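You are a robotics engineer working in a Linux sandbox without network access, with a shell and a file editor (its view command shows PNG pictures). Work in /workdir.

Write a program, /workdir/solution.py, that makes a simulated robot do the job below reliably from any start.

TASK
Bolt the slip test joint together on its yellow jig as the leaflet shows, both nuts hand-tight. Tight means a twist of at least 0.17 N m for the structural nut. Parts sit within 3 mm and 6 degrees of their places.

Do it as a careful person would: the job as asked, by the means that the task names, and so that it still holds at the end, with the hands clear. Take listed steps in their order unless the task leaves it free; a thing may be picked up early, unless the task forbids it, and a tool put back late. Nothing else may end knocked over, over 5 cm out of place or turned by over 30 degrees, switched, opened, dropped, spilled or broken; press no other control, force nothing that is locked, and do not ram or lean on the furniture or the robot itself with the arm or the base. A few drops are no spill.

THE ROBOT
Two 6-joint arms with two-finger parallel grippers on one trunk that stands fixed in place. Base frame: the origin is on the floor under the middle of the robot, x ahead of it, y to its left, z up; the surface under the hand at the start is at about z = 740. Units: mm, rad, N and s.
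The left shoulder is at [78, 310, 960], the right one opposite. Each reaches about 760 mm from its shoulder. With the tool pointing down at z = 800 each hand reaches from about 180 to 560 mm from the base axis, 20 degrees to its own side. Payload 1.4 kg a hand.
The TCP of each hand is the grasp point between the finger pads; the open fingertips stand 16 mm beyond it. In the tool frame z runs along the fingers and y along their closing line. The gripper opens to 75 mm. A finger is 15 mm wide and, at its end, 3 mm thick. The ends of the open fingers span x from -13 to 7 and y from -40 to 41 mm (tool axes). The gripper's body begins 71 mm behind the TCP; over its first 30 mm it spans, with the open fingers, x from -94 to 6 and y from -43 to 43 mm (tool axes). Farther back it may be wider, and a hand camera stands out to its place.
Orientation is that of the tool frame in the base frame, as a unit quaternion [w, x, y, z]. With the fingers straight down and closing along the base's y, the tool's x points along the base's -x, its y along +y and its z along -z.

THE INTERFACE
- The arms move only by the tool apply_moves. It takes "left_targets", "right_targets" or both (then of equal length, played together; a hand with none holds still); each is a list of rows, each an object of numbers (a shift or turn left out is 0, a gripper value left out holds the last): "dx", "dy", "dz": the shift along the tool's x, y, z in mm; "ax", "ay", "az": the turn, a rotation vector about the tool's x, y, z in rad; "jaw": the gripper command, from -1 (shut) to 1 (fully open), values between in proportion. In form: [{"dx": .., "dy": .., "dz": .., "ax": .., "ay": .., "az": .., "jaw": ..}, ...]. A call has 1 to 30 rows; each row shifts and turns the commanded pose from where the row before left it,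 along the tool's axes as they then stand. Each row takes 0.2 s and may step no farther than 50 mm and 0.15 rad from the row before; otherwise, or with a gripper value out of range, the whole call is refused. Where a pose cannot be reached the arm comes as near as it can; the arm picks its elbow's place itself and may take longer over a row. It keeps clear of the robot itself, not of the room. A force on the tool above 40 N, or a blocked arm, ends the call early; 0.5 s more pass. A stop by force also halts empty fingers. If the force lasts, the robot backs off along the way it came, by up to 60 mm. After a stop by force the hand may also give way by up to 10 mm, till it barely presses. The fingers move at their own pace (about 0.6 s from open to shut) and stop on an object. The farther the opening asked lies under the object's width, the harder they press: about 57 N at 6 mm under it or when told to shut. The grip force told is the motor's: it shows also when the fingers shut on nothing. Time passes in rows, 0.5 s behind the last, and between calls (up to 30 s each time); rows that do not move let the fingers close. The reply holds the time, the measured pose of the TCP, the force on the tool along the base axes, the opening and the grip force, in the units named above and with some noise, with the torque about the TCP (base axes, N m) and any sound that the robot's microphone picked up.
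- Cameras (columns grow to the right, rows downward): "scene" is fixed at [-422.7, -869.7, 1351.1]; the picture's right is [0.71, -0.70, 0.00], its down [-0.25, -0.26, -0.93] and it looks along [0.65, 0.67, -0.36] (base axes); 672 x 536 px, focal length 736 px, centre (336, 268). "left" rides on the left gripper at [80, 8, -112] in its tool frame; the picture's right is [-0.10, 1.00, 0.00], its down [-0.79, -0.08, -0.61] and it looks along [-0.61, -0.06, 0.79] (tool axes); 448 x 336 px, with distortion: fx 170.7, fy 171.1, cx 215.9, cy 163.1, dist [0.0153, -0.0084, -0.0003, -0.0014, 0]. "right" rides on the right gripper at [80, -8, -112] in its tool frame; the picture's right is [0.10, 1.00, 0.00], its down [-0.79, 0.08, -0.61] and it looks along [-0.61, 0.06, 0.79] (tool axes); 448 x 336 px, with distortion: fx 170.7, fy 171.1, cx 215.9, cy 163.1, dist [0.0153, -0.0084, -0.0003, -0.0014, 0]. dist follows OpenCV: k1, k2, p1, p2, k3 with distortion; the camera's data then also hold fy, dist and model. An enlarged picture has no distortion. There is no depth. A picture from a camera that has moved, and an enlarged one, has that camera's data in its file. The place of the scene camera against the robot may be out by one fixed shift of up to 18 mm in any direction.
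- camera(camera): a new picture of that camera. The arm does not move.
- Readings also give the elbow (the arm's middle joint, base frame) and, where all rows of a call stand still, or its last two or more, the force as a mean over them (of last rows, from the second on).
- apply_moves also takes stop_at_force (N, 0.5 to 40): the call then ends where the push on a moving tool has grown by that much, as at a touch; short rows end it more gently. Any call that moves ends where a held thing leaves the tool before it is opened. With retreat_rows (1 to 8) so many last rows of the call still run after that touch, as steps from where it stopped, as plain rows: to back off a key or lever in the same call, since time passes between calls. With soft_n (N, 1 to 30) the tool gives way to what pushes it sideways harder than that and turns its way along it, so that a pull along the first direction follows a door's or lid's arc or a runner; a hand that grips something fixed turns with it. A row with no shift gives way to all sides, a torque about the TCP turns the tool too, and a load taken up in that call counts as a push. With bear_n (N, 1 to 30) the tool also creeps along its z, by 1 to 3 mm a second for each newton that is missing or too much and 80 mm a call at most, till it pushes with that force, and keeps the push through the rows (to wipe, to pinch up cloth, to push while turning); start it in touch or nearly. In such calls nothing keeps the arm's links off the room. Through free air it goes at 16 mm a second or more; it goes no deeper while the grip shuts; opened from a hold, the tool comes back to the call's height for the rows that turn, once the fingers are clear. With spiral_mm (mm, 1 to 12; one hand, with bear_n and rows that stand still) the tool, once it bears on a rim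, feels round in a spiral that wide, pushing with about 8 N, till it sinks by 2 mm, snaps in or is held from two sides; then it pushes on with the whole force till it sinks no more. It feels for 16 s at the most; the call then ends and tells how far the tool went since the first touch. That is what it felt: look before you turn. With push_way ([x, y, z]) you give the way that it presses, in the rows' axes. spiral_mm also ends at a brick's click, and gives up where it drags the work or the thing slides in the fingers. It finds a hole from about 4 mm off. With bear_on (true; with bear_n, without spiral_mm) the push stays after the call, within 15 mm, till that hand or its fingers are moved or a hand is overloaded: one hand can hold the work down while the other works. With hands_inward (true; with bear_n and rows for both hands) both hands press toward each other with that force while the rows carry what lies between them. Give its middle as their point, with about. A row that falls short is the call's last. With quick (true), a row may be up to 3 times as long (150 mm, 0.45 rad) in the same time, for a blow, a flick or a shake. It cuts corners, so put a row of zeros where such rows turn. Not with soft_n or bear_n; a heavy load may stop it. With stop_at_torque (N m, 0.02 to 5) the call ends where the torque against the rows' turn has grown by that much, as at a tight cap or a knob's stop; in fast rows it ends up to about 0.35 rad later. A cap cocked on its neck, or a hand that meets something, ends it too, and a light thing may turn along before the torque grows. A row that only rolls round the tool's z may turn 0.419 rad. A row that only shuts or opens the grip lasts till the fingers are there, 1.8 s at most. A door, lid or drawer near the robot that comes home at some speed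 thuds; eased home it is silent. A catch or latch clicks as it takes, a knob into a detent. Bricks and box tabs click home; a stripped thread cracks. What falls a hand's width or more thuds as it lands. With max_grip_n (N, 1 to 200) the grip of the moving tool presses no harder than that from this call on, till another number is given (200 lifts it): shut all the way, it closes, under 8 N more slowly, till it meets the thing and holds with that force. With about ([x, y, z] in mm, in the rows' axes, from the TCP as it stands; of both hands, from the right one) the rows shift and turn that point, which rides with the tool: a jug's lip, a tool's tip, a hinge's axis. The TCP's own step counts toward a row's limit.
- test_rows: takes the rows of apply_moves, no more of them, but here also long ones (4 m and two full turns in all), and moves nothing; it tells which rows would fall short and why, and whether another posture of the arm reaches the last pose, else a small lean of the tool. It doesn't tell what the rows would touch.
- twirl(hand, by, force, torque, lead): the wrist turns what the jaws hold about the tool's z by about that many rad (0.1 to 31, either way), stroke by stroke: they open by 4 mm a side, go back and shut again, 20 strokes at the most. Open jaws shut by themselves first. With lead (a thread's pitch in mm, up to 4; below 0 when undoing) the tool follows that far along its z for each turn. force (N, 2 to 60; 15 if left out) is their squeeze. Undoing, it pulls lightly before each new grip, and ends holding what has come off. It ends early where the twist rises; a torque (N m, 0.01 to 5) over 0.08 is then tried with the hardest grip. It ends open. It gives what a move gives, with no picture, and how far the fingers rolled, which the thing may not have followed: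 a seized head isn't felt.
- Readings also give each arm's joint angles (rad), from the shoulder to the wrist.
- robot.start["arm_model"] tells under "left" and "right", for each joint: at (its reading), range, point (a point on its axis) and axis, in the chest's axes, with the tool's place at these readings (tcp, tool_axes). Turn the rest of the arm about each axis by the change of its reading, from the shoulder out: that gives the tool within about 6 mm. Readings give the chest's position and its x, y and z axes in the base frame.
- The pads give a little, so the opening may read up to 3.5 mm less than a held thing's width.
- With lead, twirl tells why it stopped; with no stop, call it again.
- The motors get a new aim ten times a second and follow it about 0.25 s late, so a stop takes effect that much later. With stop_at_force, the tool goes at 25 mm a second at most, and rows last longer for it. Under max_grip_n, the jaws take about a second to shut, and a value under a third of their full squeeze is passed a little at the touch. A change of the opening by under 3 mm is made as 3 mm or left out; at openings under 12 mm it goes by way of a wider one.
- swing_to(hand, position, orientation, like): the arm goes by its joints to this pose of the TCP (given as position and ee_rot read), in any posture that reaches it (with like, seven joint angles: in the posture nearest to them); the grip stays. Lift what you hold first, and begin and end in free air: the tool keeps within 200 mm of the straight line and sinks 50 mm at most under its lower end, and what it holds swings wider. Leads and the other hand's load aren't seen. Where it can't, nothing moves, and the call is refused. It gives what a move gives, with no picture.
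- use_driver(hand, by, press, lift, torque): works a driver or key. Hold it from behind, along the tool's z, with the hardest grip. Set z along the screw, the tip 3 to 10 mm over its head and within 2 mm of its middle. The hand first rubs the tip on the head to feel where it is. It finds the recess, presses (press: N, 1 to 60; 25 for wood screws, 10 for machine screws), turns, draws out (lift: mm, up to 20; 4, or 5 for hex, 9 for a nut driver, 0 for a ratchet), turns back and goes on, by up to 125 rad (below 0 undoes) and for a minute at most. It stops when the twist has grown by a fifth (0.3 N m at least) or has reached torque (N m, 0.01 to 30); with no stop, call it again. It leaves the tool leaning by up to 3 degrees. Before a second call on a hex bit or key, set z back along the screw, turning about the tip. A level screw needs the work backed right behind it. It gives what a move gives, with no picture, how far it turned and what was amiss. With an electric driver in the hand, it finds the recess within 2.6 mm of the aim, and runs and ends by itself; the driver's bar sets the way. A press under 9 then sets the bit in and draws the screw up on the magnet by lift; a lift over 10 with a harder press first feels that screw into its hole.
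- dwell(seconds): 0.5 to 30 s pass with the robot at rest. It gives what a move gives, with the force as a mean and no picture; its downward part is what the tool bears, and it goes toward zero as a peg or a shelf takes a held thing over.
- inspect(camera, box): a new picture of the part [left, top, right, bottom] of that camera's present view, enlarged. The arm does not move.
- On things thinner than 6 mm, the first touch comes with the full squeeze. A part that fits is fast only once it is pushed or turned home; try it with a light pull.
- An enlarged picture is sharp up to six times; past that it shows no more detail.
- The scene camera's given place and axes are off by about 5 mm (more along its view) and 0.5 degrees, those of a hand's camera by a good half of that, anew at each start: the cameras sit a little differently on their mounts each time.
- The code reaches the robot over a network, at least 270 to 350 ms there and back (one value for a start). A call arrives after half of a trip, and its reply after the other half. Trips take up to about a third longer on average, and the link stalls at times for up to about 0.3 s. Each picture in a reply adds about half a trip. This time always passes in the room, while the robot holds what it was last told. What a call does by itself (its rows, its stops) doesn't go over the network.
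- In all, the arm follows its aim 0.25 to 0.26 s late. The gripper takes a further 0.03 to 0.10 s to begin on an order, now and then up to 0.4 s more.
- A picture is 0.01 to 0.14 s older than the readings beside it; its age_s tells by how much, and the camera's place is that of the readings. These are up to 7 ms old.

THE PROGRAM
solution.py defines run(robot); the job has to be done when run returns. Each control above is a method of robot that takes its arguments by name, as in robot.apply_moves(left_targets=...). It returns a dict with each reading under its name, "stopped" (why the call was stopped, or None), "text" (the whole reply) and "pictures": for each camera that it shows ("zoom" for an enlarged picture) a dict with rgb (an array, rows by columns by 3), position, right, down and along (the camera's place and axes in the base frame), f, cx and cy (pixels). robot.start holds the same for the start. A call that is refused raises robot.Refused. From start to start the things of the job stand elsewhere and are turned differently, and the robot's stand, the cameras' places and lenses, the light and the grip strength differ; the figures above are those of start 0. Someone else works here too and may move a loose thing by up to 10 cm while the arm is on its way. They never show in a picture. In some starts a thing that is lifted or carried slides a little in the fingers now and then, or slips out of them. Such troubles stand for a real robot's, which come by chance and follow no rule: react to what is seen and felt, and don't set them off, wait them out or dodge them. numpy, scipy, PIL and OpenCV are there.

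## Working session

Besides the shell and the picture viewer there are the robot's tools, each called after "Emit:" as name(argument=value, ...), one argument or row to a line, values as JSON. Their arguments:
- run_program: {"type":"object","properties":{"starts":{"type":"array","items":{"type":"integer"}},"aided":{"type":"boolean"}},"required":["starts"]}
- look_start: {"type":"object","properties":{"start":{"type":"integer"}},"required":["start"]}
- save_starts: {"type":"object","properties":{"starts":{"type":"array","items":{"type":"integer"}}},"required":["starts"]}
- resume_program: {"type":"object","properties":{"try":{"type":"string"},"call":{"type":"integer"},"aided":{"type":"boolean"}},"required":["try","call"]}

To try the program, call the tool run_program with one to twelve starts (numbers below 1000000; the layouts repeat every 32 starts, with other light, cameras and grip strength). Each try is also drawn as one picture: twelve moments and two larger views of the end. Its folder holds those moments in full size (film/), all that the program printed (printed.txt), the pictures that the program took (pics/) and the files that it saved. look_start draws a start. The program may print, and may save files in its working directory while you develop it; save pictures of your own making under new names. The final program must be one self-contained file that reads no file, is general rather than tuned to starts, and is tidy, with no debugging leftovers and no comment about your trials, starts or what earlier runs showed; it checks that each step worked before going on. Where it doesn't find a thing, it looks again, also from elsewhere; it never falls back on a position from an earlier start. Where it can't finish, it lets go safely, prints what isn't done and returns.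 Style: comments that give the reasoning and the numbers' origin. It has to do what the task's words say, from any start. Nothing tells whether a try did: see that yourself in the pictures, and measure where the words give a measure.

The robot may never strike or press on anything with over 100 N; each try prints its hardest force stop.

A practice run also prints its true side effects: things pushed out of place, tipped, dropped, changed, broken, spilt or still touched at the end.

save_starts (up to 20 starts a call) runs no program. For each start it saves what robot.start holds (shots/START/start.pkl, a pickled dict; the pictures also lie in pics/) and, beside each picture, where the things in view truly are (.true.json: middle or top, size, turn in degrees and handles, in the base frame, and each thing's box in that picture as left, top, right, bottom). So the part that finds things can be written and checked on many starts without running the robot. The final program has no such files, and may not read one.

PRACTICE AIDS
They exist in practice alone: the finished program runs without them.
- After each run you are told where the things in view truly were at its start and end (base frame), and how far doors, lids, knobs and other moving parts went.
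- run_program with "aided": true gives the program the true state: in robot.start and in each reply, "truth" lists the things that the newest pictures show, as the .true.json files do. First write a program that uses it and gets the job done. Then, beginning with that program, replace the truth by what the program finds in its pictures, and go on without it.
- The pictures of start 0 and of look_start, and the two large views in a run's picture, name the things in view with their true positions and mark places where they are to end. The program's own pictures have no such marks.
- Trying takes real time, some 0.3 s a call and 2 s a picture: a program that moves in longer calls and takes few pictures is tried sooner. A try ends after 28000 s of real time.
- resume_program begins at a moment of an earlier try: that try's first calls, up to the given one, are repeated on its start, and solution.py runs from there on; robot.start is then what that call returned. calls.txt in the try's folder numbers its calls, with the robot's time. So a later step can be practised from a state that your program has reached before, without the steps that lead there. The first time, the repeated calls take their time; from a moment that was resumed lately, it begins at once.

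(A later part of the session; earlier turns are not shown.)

```bash
cd /workdir && ls -la . src && wc -l src/*.py
```

```text
.:
total 154596
drwxr-xr-x  9 agent agent      4096 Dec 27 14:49 .
drwxr-xr-x 22 root  root       4096 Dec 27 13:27 ..
drwxr-xr-x  2 agent agent      4096 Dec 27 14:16 __pycache__
-rw-r--r--  1 agent agent       336 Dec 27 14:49 build.py
-rw-r--r--  1 agent agent       941 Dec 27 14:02 cal.py
-rw-r--r--  1 agent agent      1018 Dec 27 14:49 dev.py
-rw-r--r--  1 agent agent     69341 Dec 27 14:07 err.pkl
-rw-r--r--  1 agent agent 158063913 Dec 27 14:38 fing.pkl
-rw-r--r--  1 agent agent      4085 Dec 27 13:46 lib0.py
-rw-r--r--  1 agent agent       472 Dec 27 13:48 meas.py
-rw-r--r--  1 agent agent       540 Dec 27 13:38 mont.py
drwxr-xr-x  2 agent agent      4096 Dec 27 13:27 pics
-rw-r--r--  1 agent agent      1150 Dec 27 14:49 rec.py
drwxr-xr-x 25 agent agent      4096 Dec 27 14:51 runs
drwxr-xr-x 34 agent agent      4096 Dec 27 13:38 shots
-rw-r--r--  1 agent agent     42899 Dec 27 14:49 solution.py
drwxr-xr-x  2 agent agent      4096 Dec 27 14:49 src
drwxr-xr-x  3 agent agent      4096 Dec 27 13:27 start0
-rw-r--r--  1 agent agent      1778 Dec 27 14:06 t1.py
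-rw-r--r--  1 agent agent      1378 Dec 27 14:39 t10.py
-rw-r--r--  1 agent agent      2338 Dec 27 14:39 t11.py
-rw-r--r--  1 agent agent       796 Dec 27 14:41 t12.py
-rw-r--r--  1 agent agent       506 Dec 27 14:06 t2.py
-rw-r--r--  1 agent agent      1084 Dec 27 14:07 t3.py
-rw-r--r--  1 agent agent       764 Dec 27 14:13 t4.py
-rw-r--r--  1 agent agent      1468 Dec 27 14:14 t5.py
-rw-r--r--  1 agent agent      1420 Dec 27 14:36 t6.py
-rw-r--r--  1 agent agent      1773 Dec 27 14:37 t7.py
-rw-r--r--  1 agent agent       598 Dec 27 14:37 t8.py
-rw-r--r--  1 agent agent      1215 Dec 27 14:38 t9.py
-rw-r--r--  1 agent agent       783 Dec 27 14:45 truth.py
drwxr-xr-x  2 agent agent      4096 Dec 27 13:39 v
-rw-r--r--  1 agent agent       898 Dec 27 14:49 x_survey.py

src:
total 60
drwxr-xr-x 2 agent agent  4096 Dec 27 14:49 .
drwxr-xr-x 9 agent agent  4096 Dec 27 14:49 ..
-rw-r--r-- 1 agent agent  9648 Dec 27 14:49 a_geom.py
-rw-r--r-- 1 agent agent  3854 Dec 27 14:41 b_parts.py
-rw-r--r-- 1 agent agent 12157 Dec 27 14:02 c_vision.py
-rw-r--r-- 1 agent agent  4358 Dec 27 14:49 d_kin.py
-rw-r--r-- 1 agent agent  2057 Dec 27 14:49 e_belief.py
-rw-r--r-- 1 agent agent  8773 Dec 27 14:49 f_arm.py
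  232 src/a_geom.py
  105 src/b_parts.py
  228 src/c_vision.py
   84 src/d_kin.py
   58 src/e_belief.py
  179 src/f_arm.py
  886 total
```

```bash
cd /workdir && cat src/a_geom.py src/b_parts.py
```

```text
import cv2
import numpy as np
from scipy.linalg import block_diag
from scipy.spatial import ConvexHull
from scipy.spatial.transform import Rotation, Slerp

# ---------------------------------------------------------------------------
# Rigid motions. A pose is a 4 x 4 matrix, lengths are mm, angles rad.
# ---------------------------------------------------------------------------

DEG = np.pi / 180
UP = np.array([0.0, 0.0, 1.0])


def unit(v):
    v = np.asarray(v, float)
    return v / np.maximum(np.linalg.norm(v, axis=-1, keepdims=True), 1e-9)


def rotation(vector):
    return Rotation.from_rotvec(vector).as_matrix()


def rotvec(matrix):
    return Rotation.from_matrix(matrix[:3, :3]).as_rotvec()


def pose(place=(0, 0, 0), turn=None):
    """The pose at a place; the turn is a matrix, or an angle about the vertical."""
    T = np.eye(4)
    T[:3, 3] = place
    if turn is not None:
        T[:3, :3] = turn if np.ndim(turn) else rotation(UP * turn)
    return T


def inverse(T):
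    return pose(-T[:3, :3].T @ T[:3, 3], T[:3, :3].T)


def apply(T, points):
    return np.asarray(points, float) @ T[:3, :3].T + T[:3, 3]


def shifted(T, shift):
    return pose(T[:3, 3] + shift, T[:3, :3])


def twist(step, pivot):
    """The motion that turns by step[3:] about the pivot and then shifts by step[:3]."""
    R = rotation(step[3:])
    return pose(pivot + step[:3] - R @ pivot, R)


def untwist(T, pivot):
    return np.r_[apply(T, pivot) - pivot, rotvec(T)]


def yaw_of(T):
    return np.arctan2(T[1, 0] - T[0, 1], T[0, 0] + T[1, 1])


def lean_of(T):
    return np.arccos(np.clip(T[2, 2], -1, 1))


def wrap(angle, period=2 * np.pi):
    return (angle + period / 2) % period - period / 2


def spread(*sigmas):
    """A covariance from three shifts (mm) and three turns (degrees)."""
    return np.diag((np.array(sigmas, float) * [1, 1, 1, DEG, DEG, DEG]) ** 2 + 1e-12)


# ---------------------------------------------------------------------------
# Shapes: edges to look for in pictures, and convex solids that hide them.
# ---------------------------------------------------------------------------

def rectangle(length, width, x=0.0, y=0.0):
    return np.array([(1, 1), (-1, 1), (-1, -1), (1, -1)]) * [length / 2, width / 2] + [x, y]


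def polygon(sides, across_flats, x=0.0, y=0.0):
    """A regular polygon with a corner on the x axis."""
    angle = np.arange(sides) * 2 * np.pi / sides
    radius = across_flats / 2 / np.cos(np.pi / sides)
    return np.c_[np.cos(angle), np.sin(angle)] * radius + [x, y]


def upright(outline, low, high):
    return np.vstack([np.c_[outline, np.full(len(outline), z)] for z in (low, high)])


def faces_of(corners):
    """The planes (n, d) of a convex body: n . p + d < 0 inside."""
    return np.unique(ConvexHull(corners).equations.round(6), axis=0)


class Shape:
    """Edge samples and solids in a thing's own frame.

    An edge sample is a row of: point, tangent, the normals of the two faces that meet
    there, the radius of its rounding, and its length. A rod's flank has no faces; its
    first normal is zero and its second one holds +1 or -1 for the side.
    """

    def __init__(self, step=1.0):
        self.step = step
        self.edges = np.zeros((0, 14))
        self.solids = []

    def add_edges(self, points, tangent, first, second, rounding, length):
        columns = [np.broadcast_to(v, points.shape) for v in (points, tangent, first, second)]
        columns.append(np.broadcast_to([rounding, length], (len(points), 2)))
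        self.edges = np.vstack([self.edges, np.hstack(columns)])

    def line(self, a, b, first, second, rounding=0.0):
        a, b = np.array(a, float), np.array(b, float)
        length = np.linalg.norm(b - a)
        count = max(1, int(length / self.step))
        points = a + np.outer((np.arange(count) + 0.5) / count, b - a)
        if np.any(first):
            first, second = unit(first), unit(second)
            points -= rounding * (first + second) / (1 + first @ second)
        self.add_edges(points, unit(b - a), first, second, rounding, length / count)

    def circle(self, x, y, z, diameter, first, second):
        """A level circle; the two faces' normals are given as (outward, upward)."""
        count = int(np.pi * diameter / self.step)
        angle = np.arange(count) * 2 * np.pi / count
        out = np.c_[np.cos(angle), np.sin(angle), 0 * angle]
        normals = [unit(out * n[0] + UP * n[1]) for n in (first, second)]
        self.add_edges(out * diameter / 2 + [x, y, z], np.cross(UP, out), *normals, 0.0,
                       np.pi * diameter / count)

    def rim(self, outline, z, first, second, rounding=0.0):
        """A level polygon; the normals as for a circle."""
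        for a, b in zip(outline, np.roll(outline, -1, 0)):
            out = unit([b[1] - a[1], a[0] - b[0], 0])
            self.line([*a, z], [*b, z], out * first[0] + UP * first[1],
                      out * second[0] + UP * second[1], rounding)

    def posts(self, outline, low, high, rounding=0.0, sign=1):
        """The upright edges of a prism, or with sign -1 of a hole."""
        sides = np.roll(outline, -1, 0) - outline
        out = sign * unit(np.c_[sides[:, 1], -sides[:, 0], 0 * sides[:, 0]])
        for i, corner in enumerate(outline):
            self.line([*corner, low], [*corner, high], out[i - 1], out[i], rounding)

    def solid(self, corners, holes=(), skin=0.25):
        """A body that hides what is behind it. It is shrunk so as not to hide its own edges."""
        thinner = np.array([0, 0, 0, skin])
        self.solids.append((np.array(corners, float), faces_of(corners) + thinner,
                            [faces_of(hole) - thinner for hole in holes]))

    def prism(self, outline, low, high, rounding=0.0, holes=()):
        self.rim(outline, high, (1, 0), (0, 1), rounding)
        self.rim(outline, low, (1, 0), (0, -1), rounding)
        self.posts(outline, low + rounding, high - rounding, rounding)
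        self.solid(upright(outline, low, high), holes, 0.25 + 0.5 * rounding)

    def ridge(self, points, faces, rounding):
        """A chain of edges; faces gives for each of them a third point on either face."""
        for a, b, (c, d) in zip(points, points[1:], faces):
            normals = [np.cross(b - a, own - a) for own in (c, d)]
            normals = [-n * np.sign(n @ (other - a)) for n, other in zip(normals, (d, c))]
            self.line(a, b, *normals, rounding)

    def flanks(self, x, y, diameter, low, high):
        for side in (1, -1):
            self.line([x, y, low], [x, y, high], np.zeros(3), np.full(3, side), diameter / 2)

    def rod(self, x, y, diameter, low, high, holes=()):
        self.circle(x, y, high, diameter, (1, 0), (0, 1))
        self.circle(x, y, low, diameter, (1, 0), (0, -1))
        self.flanks(x, y, diameter, low, high)
        self.solid(upright(polygon(16, diameter * 0.98, x, y), low, high), holes)

    def bore(self, x, y, diameter, low, high):
        """Adds a hole's rims, and returns the hole for the solid that has it."""
        self.circle(x, y, high, diameter, (-1, 0), (0, 1))
        self.circle(x, y, low, diameter, (-1, 0), (0, -1))
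        return upright(polygon(16, diameter, x, y), low - 1, high + 1)

    def outline(self, eye):
        """The edge samples that face an eye: indices, points, and their outward directions."""
        P, T, A, B = (self.edges[:, i:i + 3] for i in (0, 3, 6, 9))
        rounding = self.edges[:, 12:13]
        sight = eye - P
        first, second = (A * sight).sum(1) > 0, (B * sight).sum(1) > 0
        flank = ~A.any(1)
        across = np.cross(T, sight)
        distance = np.linalg.norm(across, axis=1, keepdims=True) + 1e-9
        across /= distance
        side = np.where(flank, B[:, 0], np.sign((across * (A + B)).sum(1)))[:, None]
        # A rounded edge shows where the line of sight grazes it, or else at its middle.
        sine = np.minimum(rounding / distance, 0.9)
        grazing = side * across * np.sqrt(1 - sine ** 2) + np.cross(across, T) * sine
        crease = (first & second & ~flank)[:, None]
        points = P + rounding * np.where(crease, unit(A + B), grazing)
        index = np.flatnonzero(first | second | flank)
        return index, points[index], np.where(crease, 0, side * across)[index]

    def hides(self, eye, points):
        """Which of the points lie behind or in this shape, seen from the eye."""
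        rays = points - eye
        lengths = np.linalg.norm(rays, axis=1)
        hidden = np.zeros(len(points), bool)
        for corners, faces, holes in self.solids:
            middle = corners.mean(0)
            radius = np.linalg.norm(corners - middle, axis=1).max() + 4
            along = np.clip(rays @ (middle - eye) / lengths, 0, lengths)
            near = np.linalg.norm(eye + rays * (along / lengths)[:, None] - middle, axis=1) < radius
            near = np.flatnonzero(near & ~hidden)
            if len(near):
                enter, leave = pierce(faces, eye, rays[near])
                hit = enter < leave
                for hole in holes:
                    first, last = pierce(hole, eye, rays[near])
                    hit &= (first > enter) | (last < leave)
                hidden[near] = hit
        return hidden


def pierce(faces, eye, rays):
    """The stretch of each ray, from 0 to 1, that runs inside a convex body."""
    slope = rays @ faces[:, :3].T
    slope[np.abs(slope) < 1e-9] = 1e-9
    meet = -(faces[:, :3] @ eye + faces[:, 3]) / slope
    return (np.maximum(np.where(slope < 0, meet, -np.inf).max(1), 0),
            np.minimum(np.where(slope > 0, meet, np.inf).min(1), 1))

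# ---------------------------------------------------------------------------
# The parts. Sizes are those of the M16 set as measured in enlarged pictures.
# Each part's origin is the middle of its underside; long sides run along y.
# ---------------------------------------------------------------------------

PEDESTALS = [(x, y) for x in (-90, -20) for y in (70, 0)]


def jig_shape():
    shape = Shape()
    shape.prism(rectangle(100, 260), 2, 15, 1.2)
    for side in (1, -1):
        outer, mouth, seat = (polygon(6, size, 0, 30 * side) for size in (36.4, 28, 25.1))
        shape.prism(outer, 15, 23.2, holes=[upright(polygon(6, 26, 0, 30 * side), 14, 24)])
        shape.rim(mouth, 23.2, (-1, 0.8), (0, 1))
        shape.rim(seat, 21.4, (-1, 0), (-1, 0.8))
        shape.rim(seat, 15, (-1, 0), (0, -1))
        shape.prism(rectangle(67.2, 17, 0, 107 * side), 15, 35)
        for x in (29.6, -29.6):
            foot, ridge = rectangle(8, 17, x, 107 * side), rectangle(4, 17, x, 107 * side)
            shape.posts(foot, 35, 40.5)
            shape.rim(ridge, 42.8, (1, 0.5), (0, 1))
            shape.solid(np.vstack([upright(foot, 35, 40.5), upright(ridge, 35, 42.8)]))
    return shape


def bolt_shape():
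    shape = Shape(0.5)
    shape.prism(polygon(6, 24), 0, 10, 1.1)
    shape.flanks(0, 0, 15.9, 10, 53.3)
    shape.circle(0, 0, 10, 15.9, (1, 0), (0, -1))
    shape.circle(0, 0, 53.3, 15.9, (1, 0), (1, 1))
    shape.circle(0, 0, 55.3, 12.7, (1, 1), (0, 1))
    shape.solid(np.vstack([upright(polygon(16, 15.6), 10, 53.3), upright(polygon(16, 12.5), 10, 55.3)]))
    return shape


def washer_shape():
    shape = Shape(0.5)
    shape.rod(0, 0, 30, 0, 4, [shape.bore(0, 0, 16.7, 0, 4)])
    return shape


def nut_shape():
    shape = Shape(0.5)
    shape.prism(polygon(6, 24), 0, 13, 0.7, [shape.bore(0, 0, 16.8, 0, 13)])
    return shape


def plate_shape(length, thickness, holes):
    shape = Shape(0.7)
    shape.prism(rectangle(50, length), 0, thickness, 0, [shape.bore(0, y, 18.5, 0, thickness) for y in holes])
    return shape


def rack_shape():
    shape = Shape(1.5)
    shape.prism(rectangle(300, 170), 0, 7.8, 1)
    for y in (36, -36):
        shape.prism(rectangle(279, 10, 0, y), 7.8, 18)
    return shape


def tray_shape():
    shape = Shape(1.0)
    shape.prism(rectangle(220, 190), 0, 7.8, 1)
    for x, y in PEDESTALS:
        shape.rod(x, y, 22.7, 7.8, 18)
    return shape


# Cross-sections of a finger in tool axes, from its tip up: z, the x of its front and back edge, and
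# how far its inner and outer face lie beyond half the opening. The tips meet first.
FINGER = np.array([(16, 6.5, -7.5, 0, 3), (-11, 6.5, -33, 1.6, 7.7), (-42, 6.5, -62, 3.5, 20.5),
                   (-71, 6.5, -105, 5, 26)])


def finger_rings(opening, side):
    return np.array([[(x, side * (opening / 2 + y), z)
                      for x, y in ((front, inner), (front, outer), (back, outer), (back, inner))]
                     for z, front, back, inner, outer in FINGER])


def fingers_shape(opening):
    shape = Shape(0.5)
    for side in (1, -1):
        rings = finger_rings(opening, side)
        for k in range(4):
            shape.ridge(rings[:3, k], [(ring[k - 1], ring[k - 3]) for ring in rings[:2]], 0.75)
            shape.ridge(rings[0, [k - 1, k]], [(rings[1, k], rings[0, k - 3])], 0.75)
        for low, high in zip(rings, rings[1:]):
            shape.solid(np.vstack([low, high]), skin=0.6)
    return shape


def fingers_cover(opening):
    """The fingers as something that only hides; swollen, lest their edges pass for a part's."""
    shape = Shape()
    for side in (1, -1):
        rings = finger_rings(opening, side)
        for low, high in zip(rings, rings[1:]):
            shape.solid(np.vstack([low, high]), skin=-0.5)
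    shape.solid(upright(rectangle(100, 86, -44), -101, -71))
    return shape
```

```bash
cd /workdir && cat src/c_vision.py src/d_kin.py src/e_belief.py
```

```text
# ---------------------------------------------------------------------------
# Pictures, and fitting shapes to their edges.
# ---------------------------------------------------------------------------

BINS = 8  # edge directions that are told apart in the coarse search


class View:
    """A picture without distortion, with its camera's pose as the arm reads it."""

    def __init__(self, picture):
        axes = np.column_stack([picture[key] for key in ("right", "down", "along")])
        self.camera = pose(picture["position"], Rotation.from_matrix(axes).as_matrix())
        self.focal = np.array([picture["f"], picture.get("fy", picture["f"])], float)
        self.centre = np.array([picture["cx"], picture["cy"]], float) - 0.5
        rgb = np.ascontiguousarray(picture["rgb"], np.uint8)
        self.size = np.array(rgb.shape[1::-1])
        valid = np.ones(rgb.shape[:2], np.uint8)
        if "dist" in picture:
            K = np.array([[self.focal[0], 0, self.centre[0]], [0, self.focal[1], self.centre[1]], [0, 0, 1]])
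            maps = cv2.initUndistortRectifyMap(K, np.array(picture["dist"], float), None, K,
                                               tuple(map(int, self.size)), cv2.CV_32FC1)
            rgb = cv2.remap(rgb, *maps, cv2.INTER_CUBIC, borderMode=cv2.BORDER_REPLICATE)
            valid = cv2.remap(valid, *maps, cv2.INTER_NEAREST)
        else:
            # An enlarged picture is padded with black where the box has other proportions.
            valid[~rgb.any((1, 2))] = 0
            valid[:, ~rgb.any((0, 2))] = 0
        self.valid = cv2.erode(valid, np.ones((9, 9), np.uint8), borderValue=0) > 0
        self.rgb = rgb
        # The power lifts the faint edges on black parts toward those on bright ones.
        tone = cv2.GaussianBlur(255 * (rgb.astype(np.float32) / 255 + 0.03) ** 0.7, (0, 0), 0.7)
        self.slopes = [cv2.Scharr(tone, cv2.CV_32F, *order, scale=1 / 32) for order in ((1, 0), (0, 1))]
        steep = np.sqrt((self.slopes[0] ** 2 + self.slopes[1] ** 2).mean(2))
        # Most of a picture is flat, so its gentler slopes tell the grain.
        self.faint = 0.7 + 2.2 * np.percentile(steep[self.valid], 35)
        self.gaps = None

    def pixels(self, points):
        """Pixel places and depths of points in the base frame."""
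        local = (points - self.camera[:3, 3]) @ self.camera[:3, :3]
        depth = np.maximum(local[..., 2:], 1e-3)
        return local[..., :2] / depth * self.focal + self.centre, local[..., 2]

    def rays(self, pixels):
        flat = (np.asarray(pixels, float) - self.centre) / self.focal
        return np.concatenate([flat, np.ones(flat.shape[:-1] + (1,))], -1) @ self.camera[:3, :3].T

    def cells(self, pixels):
        """Row and column of the nearest pixel, and whether that is a part of the picture."""
        column = np.clip(pixels[..., 0] + 0.5, 0, self.size[0] - 1).astype(int)
        row = np.clip(pixels[..., 1] + 0.5, 0, self.size[1] - 1).astype(int)
        return row, column, self.valid[row, column]

    def edge_gaps(self):
        """For each direction and pixel, how far off the next edge of that direction is."""
        if self.gaps is None:
            gx, gy = self.slopes
            xx, yy, xy = (gx * gx).mean(2), (gy * gy).mean(2), (gx * gy).mean(2)
            angle = 0.5 * np.arctan2(2 * xy, xx - yy)
            steep = np.sqrt(xx + yy)
            dx, dy = (np.int16(30 * steep * part) for part in (np.cos(angle), np.sin(angle)))
            edges = (cv2.Canny(dx, dy, 30 * self.faint, 60 * self.faint, L2gradient=True) > 0) & self.valid
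            self.gaps = np.array([
                cv2.distanceTransform(np.uint8(~(edges & (np.abs(wrap(angle - k * np.pi / BINS, np.pi)) < 0.36))),
                                      cv2.DIST_L2, 3) for k in range(BINS)])
        return self.gaps

    def edges_across(self, pixels, normals, reach):
        """Places (px along each normal) and strengths of the edges within reach of some pixels."""
        steps = np.arange(-np.ceil(reach) - 1, np.ceil(reach) + 1.1, 0.5)
        tangents = normals[:, ::-1] * [-1, 1]
        gx = gy = 0
        for aside in (-1.0, 1.0):
            where = np.float32((pixels + aside * tangents)[:, None] + steps[:, None] * normals[:, None])
            gx, gy = (total + cv2.remap(slope, where, None, cv2.INTER_CUBIC, borderMode=cv2.BORDER_REPLICATE) / 2
                      for total, slope in zip((gx, gy), self.slopes))
        across = ((gx * normals[:, :1, None] + gy * normals[:, 1:, None]) ** 2).mean(2)
        steep = np.sqrt(across)
        before, here, after = steep[:, :-2], steep[:, 1:-1], steep[:, 2:]
        peak = (here > before) & (here >= after)
        places = steps[1:-1] + peak * 0.25 * (before - after) / np.minimum(before - 2 * here + after, -1e-6)
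        aligned = (across / ((gx ** 2 + gy ** 2).mean(2) + 1e-6))[:, 1:-1]
        return places, peak * here * aligned ** 4


class Contour:
    """Those edge samples of some placed shapes that a view can see, a few pixels apart."""

    def __init__(self, view, bodies, cover=(), limit=700):
        self.view = view
        eye = view.camera[:3, 3]
        parts = []
        for number, (shape, T) in enumerate(bodies):
            index, points, outward = shape.outline(apply(inverse(T), eye))
            along = shape.edges[index, 3:6] * shape.edges[index, 13:]
            parts.append(np.c_[apply(T, points), along @ T[:3, :3].T, outward @ T[:3, :3].T,
                               np.full(len(index), number)])
        rows = np.vstack(parts)
        pixels, depth = view.pixels(rows[:, :3])
        inside = view.cells(pixels)[2] & (depth > 15)
        rows, pixels = rows[inside], pixels[inside]
        lengths = np.linalg.norm(view.pixels(rows[:, :3] + rows[:, 3:6])[0] - pixels, axis=1)
        spacing = max(2.5, lengths.sum() / limit)
        chosen = np.diff(np.cumsum(np.minimum(lengths / spacing, 1)) // 1, prepend=0) > 0
        rows = rows[chosen]
        for shape, T in list(cover) + list(bodies):
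            back = inverse(T)
            rows = rows[~shape.hides(apply(back, eye), apply(back, rows[:, :3]))]
        self.points, self.along, self.outward, self.owner = rows[:, :3], rows[:, 3:6], rows[:, 6:9], rows[:, 9]
        pixels = view.pixels(self.points)[0]
        self.normals = unit(view.pixels(self.points + self.along)[0] - pixels)[:, ::-1] * [1, -1]

    def __len__(self):
        return len(self.points)

    def coarse_scores(self, turns, shifts, blur):
        """For many trial motions, how many samples then lie within about blur px of a fitting edge."""
        gaps = self.view.edge_gaps()
        points = self.points @ turns.transpose(0, 2, 1) + shifts[:, None]
        pixels = self.view.pixels(points)[0]
        along = self.view.pixels(points + self.along @ turns.transpose(0, 2, 1))[0] - pixels
        direction = np.round(np.arctan2(-along[..., 0], along[..., 1]) * BINS / np.pi).astype(int) % BINS
        row, column, valid = self.view.cells(pixels)
        return np.where(valid, np.exp(-0.5 * (gaps[direction, row, column] / blur) ** 2), 0.25).sum(1)

    def pull(self, motion, pivot, blur):
        """How each sample's pixel moves with the pose, how far off its edge is, and the trust in that."""
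        view = self.view
        points = apply(motion, self.points)
        pixels, depth = view.pixels(points)
        places, strength = view.edges_across(pixels, self.normals, 2.5 * blur + 0.5)
        near = np.exp(-0.5 * (places / blur) ** 2)
        clear = strength ** 2 / (strength ** 2 + view.faint ** 2)
        share = near * clear * np.sqrt(strength)
        best = (np.arange(len(places)), share.argmax(1))
        # Beside a far stronger edge, a weak one is mostly the halo that sharpening leaves.
        trust = (near * clear)[best] * np.minimum(1, 3 * strength[best] / (strength.max(1) + 1e-6))
        flat = (pixels - view.centre) / view.focal
        scaled = self.normals * view.focal
        by_shift = (np.c_[scaled, -(scaled * flat).sum(1)] / depth[:, None]) @ view.camera[:3, :3].T
        return np.c_[by_shift, np.cross(points - pivot, by_shift)], places[best], trust * view.cells(pixels)[2]


class Fit:
    """The motion that lays shapes on their edges, its covariance, and how well they then fit."""

    def __init__(self, motion, covariance, trust, owner):
        self.motion, self.covariance = motion, covariance
        self.trust, self.owner = trust, owner
        self.count = len(trust)
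        self.quality = trust.mean() if self.count >= 8 else 0.0

    def quality_of(self, number):
        mine = self.trust[self.owner == number]
        return mine.mean() if len(mine) >= 8 else None


def moved(bodies, motion):
    return [(shape, motion @ T) for shape, T in bodies]


def hunt(views, bodies, cover, pivot, prior, tries=500):
    """A few promising motions within the prior, by random search that narrows round the best."""
    random = np.random.default_rng(0)
    contours = [c for c in (Contour(view, bodies, cover, 260) for view in views) if len(c)]
    if not contours:
        return []
    root = np.linalg.cholesky(prior)
    J = np.vstack([c.pull(np.eye(4), pivot, 0.5)[0] for c in contours]) @ root
    scatter = np.sqrt((J ** 2).sum(1).mean())
    if scatter < 1.5:
        return []
    count = sum(map(len, contours))
    # Directions that hardly show in the pictures may be searched in longer steps.
    values, vectors = np.linalg.eigh(J.T @ J / len(J))
    trials = random.normal(size=(3 * tries, 6)) * 1.3
    for blur in np.geomspace(max(scatter / 3, 1.5), 1.2, 5):
        steps = trials @ root.T
        turns = rotation(steps[:, 3:])
        shifts = pivot + steps[:, :3] - turns @ pivot
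        score = sum(c.coarse_scores(turns, shifts, blur) for c in contours) / count
        score -= 0.004 * (trials ** 2).sum(1)
        best = []
        for i in np.argsort(-score)[:120]:
            if all(np.sqrt((((trials[i] - b) @ vectors) ** 2) @ values) > blur for b in best):
                best.append(trials[i])
                if len(best) == 8:
                    break
        stride = np.minimum(0.5 * blur / np.sqrt(np.maximum(values, 1e-9)), 0.6)
        children = np.repeat(best, tries // len(best), 0)
        trials = np.vstack([best, children + random.normal(size=children.shape) * stride @ vectors.T])
    return [twist(root @ b, pivot) for b in best[:3]]


def settle(views, bodies, cover, pivot, prior, motion, blurs):
    """Gauss-Newton on the distances to the nearest edges, within an ever narrower band."""
    stiffness = np.linalg.inv(prior)
    information, trust, owner = stiffness, np.zeros(0), np.zeros(0)
    for band in blurs:
        contours = [c for c in (Contour(view, moved(bodies, motion), cover) for view in views) if len(c)]
        if not contours:
            break
        extra = np.eye(4)
        for blur in band:
            centre = apply(extra @ motion, pivot)
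            J, off, trust = map(np.concatenate, zip(*(c.pull(extra, centre, blur) for c in contours)))
            # Neighbouring samples err together, so each counts as if good to 1.5 px only.
            weight = trust / max(1.5, blur) ** 2
            information = J.T @ (J * weight[:, None]) + stiffness
            step = np.linalg.solve(information, J.T @ (weight * off) - stiffness @ untwist(extra @ motion, pivot))
            extra = twist(step, centre) @ extra
        motion = extra @ motion
        owner = np.concatenate([c.owner for c in contours])
    return Fit(motion, np.linalg.inv(information), trust, owner)


def fit(views, bodies, cover, pivot, prior):
    """Moves the bodies together, about the pivot and within the prior, onto their edges."""
    def merit(result):
        step = untwist(result.motion, pivot)
        return result.quality - 0.004 * step @ np.linalg.solve(prior, step)

    starts = [np.eye(4)] + hunt(views, bodies, cover, pivot, prior)
    rough = max((settle(views, bodies, cover, pivot, prior, motion, [(3, 2.5, 2, 1.5, 1.2)]) for motion in starts),
                key=merit)
    return settle(views, bodies, cover, pivot, prior, rough.motion, [(1.5, 1.2, 1.0, 1.0)])

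# ---------------------------------------------------------------------------
# Kinematics in closed form. All functions here also take stacks of poses.
# ---------------------------------------------------------------------------

# Link sizes, from the points and axes of robot.start["arm_model"].
SHOULDER, UPPER_ARM, FOREARM, WRIST = 20.0, 264.0, 252.2, 73.9
STRAIGHT_ELBOW = 0.240
TCP_FROM_WRIST = np.array([44.0, 0.0, 166.4])
DOWN = np.diag([-1.0, 1.0, -1.0])


def about(axis, angle):
    angle = np.asarray(angle, float)
    return rotation(angle.reshape(-1, 1) * np.eye(3)[axis]).reshape(angle.shape + (3, 3))


def poses(places, turns):
    T = np.zeros(np.broadcast_shapes(np.shape(places)[:-1], turns.shape[:-2]) + (4, 4))
    T[..., :3, :3], T[..., :3, 3], T[..., 3, 3] = turns, places, 1
    return T


def hand_turn(heading, tilt):
    """Fingers that close level and point toward a heading, tilted up from straight down.

    With a positive tilt the camera is below the hand, with a negative one above it.
    """
    return about(2, heading) @ about(1, -np.asarray(tilt, float)) @ DOWN


class Chain:
    def __init__(self, start, side):
        model = start["arm_model"][side]
        self.base = np.array(start["chest position"]) + [*model["point"][0][:2], model["point"][1][2]]
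        # The model lists a third joint that this arm lacks. The right arm counts some joints
        # the other way round, but their ranges are symmetric where it matters.
        self.limits = np.delete(np.array(model["range"], float), 2, 0)
        self.limits[2, 0] = STRAIGHT_ELBOW

    def forward(self, q):
        """The tool's pose, and for each joint a point on its axis and that axis."""
        q = np.moveaxis(np.asarray(q, float), -1, 0)
        plane = about(2, -q[0])
        out, side, up = (plane[..., k] for k in range(3))
        pitch = q[1] + q[2] + q[3]
        points = [self.base + 0 * out, self.base + SHOULDER * out]
        for length, angle in ((UPPER_ARM, q[1]), (FOREARM, q[1] + q[2] - STRAIGHT_ELBOW), (WRIST, pitch)):
            points.append(points[-1] + length * (np.sin(angle)[..., None] * out + np.cos(angle)[..., None] * up))
        wrist = plane @ about(1, pitch - np.pi)
        R = wrist @ about(0, q[4] - np.pi / 2) @ about(2, q[5]) @ DOWN
        axes = [-up, side, side, side, wrist[..., 0], -R[..., 2]]
        return poses(points[-1] + R @ TCP_FROM_WRIST, R), np.stack(points + points[-1:], -2), np.stack(axes, -2)

    def joints(self, T, offsets=0.0):
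        """The joint angles of a tool pose, and their least margin (rad) to a stop or a straight elbow."""
        R = T[..., :3, :3]
        x, y, z = np.moveaxis(T[..., :3, 3] - R @ TCP_FROM_WRIST - self.base, -1, 0)
        heading = np.arctan2(y, x)
        M = about(2, -heading) @ R @ DOWN
        pitch = np.arctan2(M[..., 0, 2], M[..., 2, 2]) + np.pi
        out, up = np.hypot(x, y) - SHOULDER - WRIST * np.sin(pitch), z - WRIST * np.cos(pitch)
        cosine = (out ** 2 + up ** 2 - UPPER_ARM ** 2 - FOREARM ** 2) / (2 * UPPER_ARM * FOREARM)
        bend = np.arccos(np.clip(cosine, -1, 1))
        lift = np.arctan2(out, up) - np.arctan2(FOREARM * np.sin(bend), UPPER_ARM + FOREARM * np.cos(bend))
        q = np.stack([-heading, lift, bend + STRAIGHT_ELBOW, wrap(pitch - lift - bend - STRAIGHT_ELBOW),
                      np.pi / 2 - np.arcsin(np.clip(M[..., 1, 2], -1, 1)),
                      np.arctan2(M[..., 1, 0], M[..., 1, 1])], -1)
        margin = np.minimum(q - offsets - self.limits[:, 0], self.limits[:, 1] - q + offsets).min(-1)
        return q, margin - np.maximum(cosine - 1, 0)

    def jacobian(self, q):
        T, points, axes = self.forward(q)
        return np.c_[np.cross(axes, T[:3, 3] - points), axes].T

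    def weight_torques(self, q, load=0.0):
        """N m on each joint from the links, taken as point masses of a light arm, and a load (kg)."""
        T, points, axes = self.forward(q)
        places = np.array([(points[1] + points[2]) / 2, (points[2] + points[3]) / 2, points[4],
                           apply(T, [-30, 0, -100]), T[:3, 3]])
        weights = 9.81e-3 * np.array([1.0, 1.0, 0.45, 0.8, load])
        borne = np.arange(6)[:, None] <= [1, 2, 3, 5, 5]
        levers = ((places - points[:, None]) * (borne * weights)[..., None]).sum(1)
        return (np.cross(levers, -UP) * axes).sum(1)

# ---------------------------------------------------------------------------
# One Kalman filter holds the errors of both arms and the places of all things.
# A picture tells where a thing is against a camera, and so corrects both.
# ---------------------------------------------------------------------------

class Belief:
    def __init__(self):
        self.mean, self.covariance = np.zeros(0), np.zeros((0, 0))

    def add(self, covariance):
        """Takes in new unknowns, and returns their place in the state."""
        start = len(self.mean)
        self.mean = np.r_[self.mean, np.zeros(len(covariance))]
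        self.covariance = block_diag(self.covariance, covariance)
        return slice(start, len(self.mean))

    def fade(self, block, keep, fresh):
        """Keeps a share of what is known of some unknowns, and adds a fresh doubt."""
        self.mean[block] *= keep
        self.covariance[block] *= keep
        self.covariance[:, block] *= keep
        self.covariance[block, block] += fresh

    def learn(self, H, prior, step, posterior):
        """Takes in that H @ state, of which prior was the covariance, has turned out step off."""
        gain = np.linalg.solve(prior, H @ self.covariance).T
        self.mean += gain @ step
        self.covariance -= gain @ (prior - posterior) @ gain.T


class Thing:
    """A part or fixture. Its pose is None while it is in a hand or not found."""

    def __init__(self, belief, kind):
        self.belief, self.kind = belief, kind
        self.block = belief.add(np.eye(6))
        self.origin = None

    def put(self, T, doubt):
        self.origin = T
        self.belief.fade(self.block, 0, doubt)

    def loosen(self, doubt):
        self.belief.fade(self.block, 1, doubt)

    def forget(self):
        self.origin = None

    @property
    def pose(self):
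        if self.origin is None:
            return None
        return twist(self.belief.mean[self.block], self.origin[:3, 3]) @ self.origin

    @property
    def body(self):
        return self.kind.shape, self.pose
```

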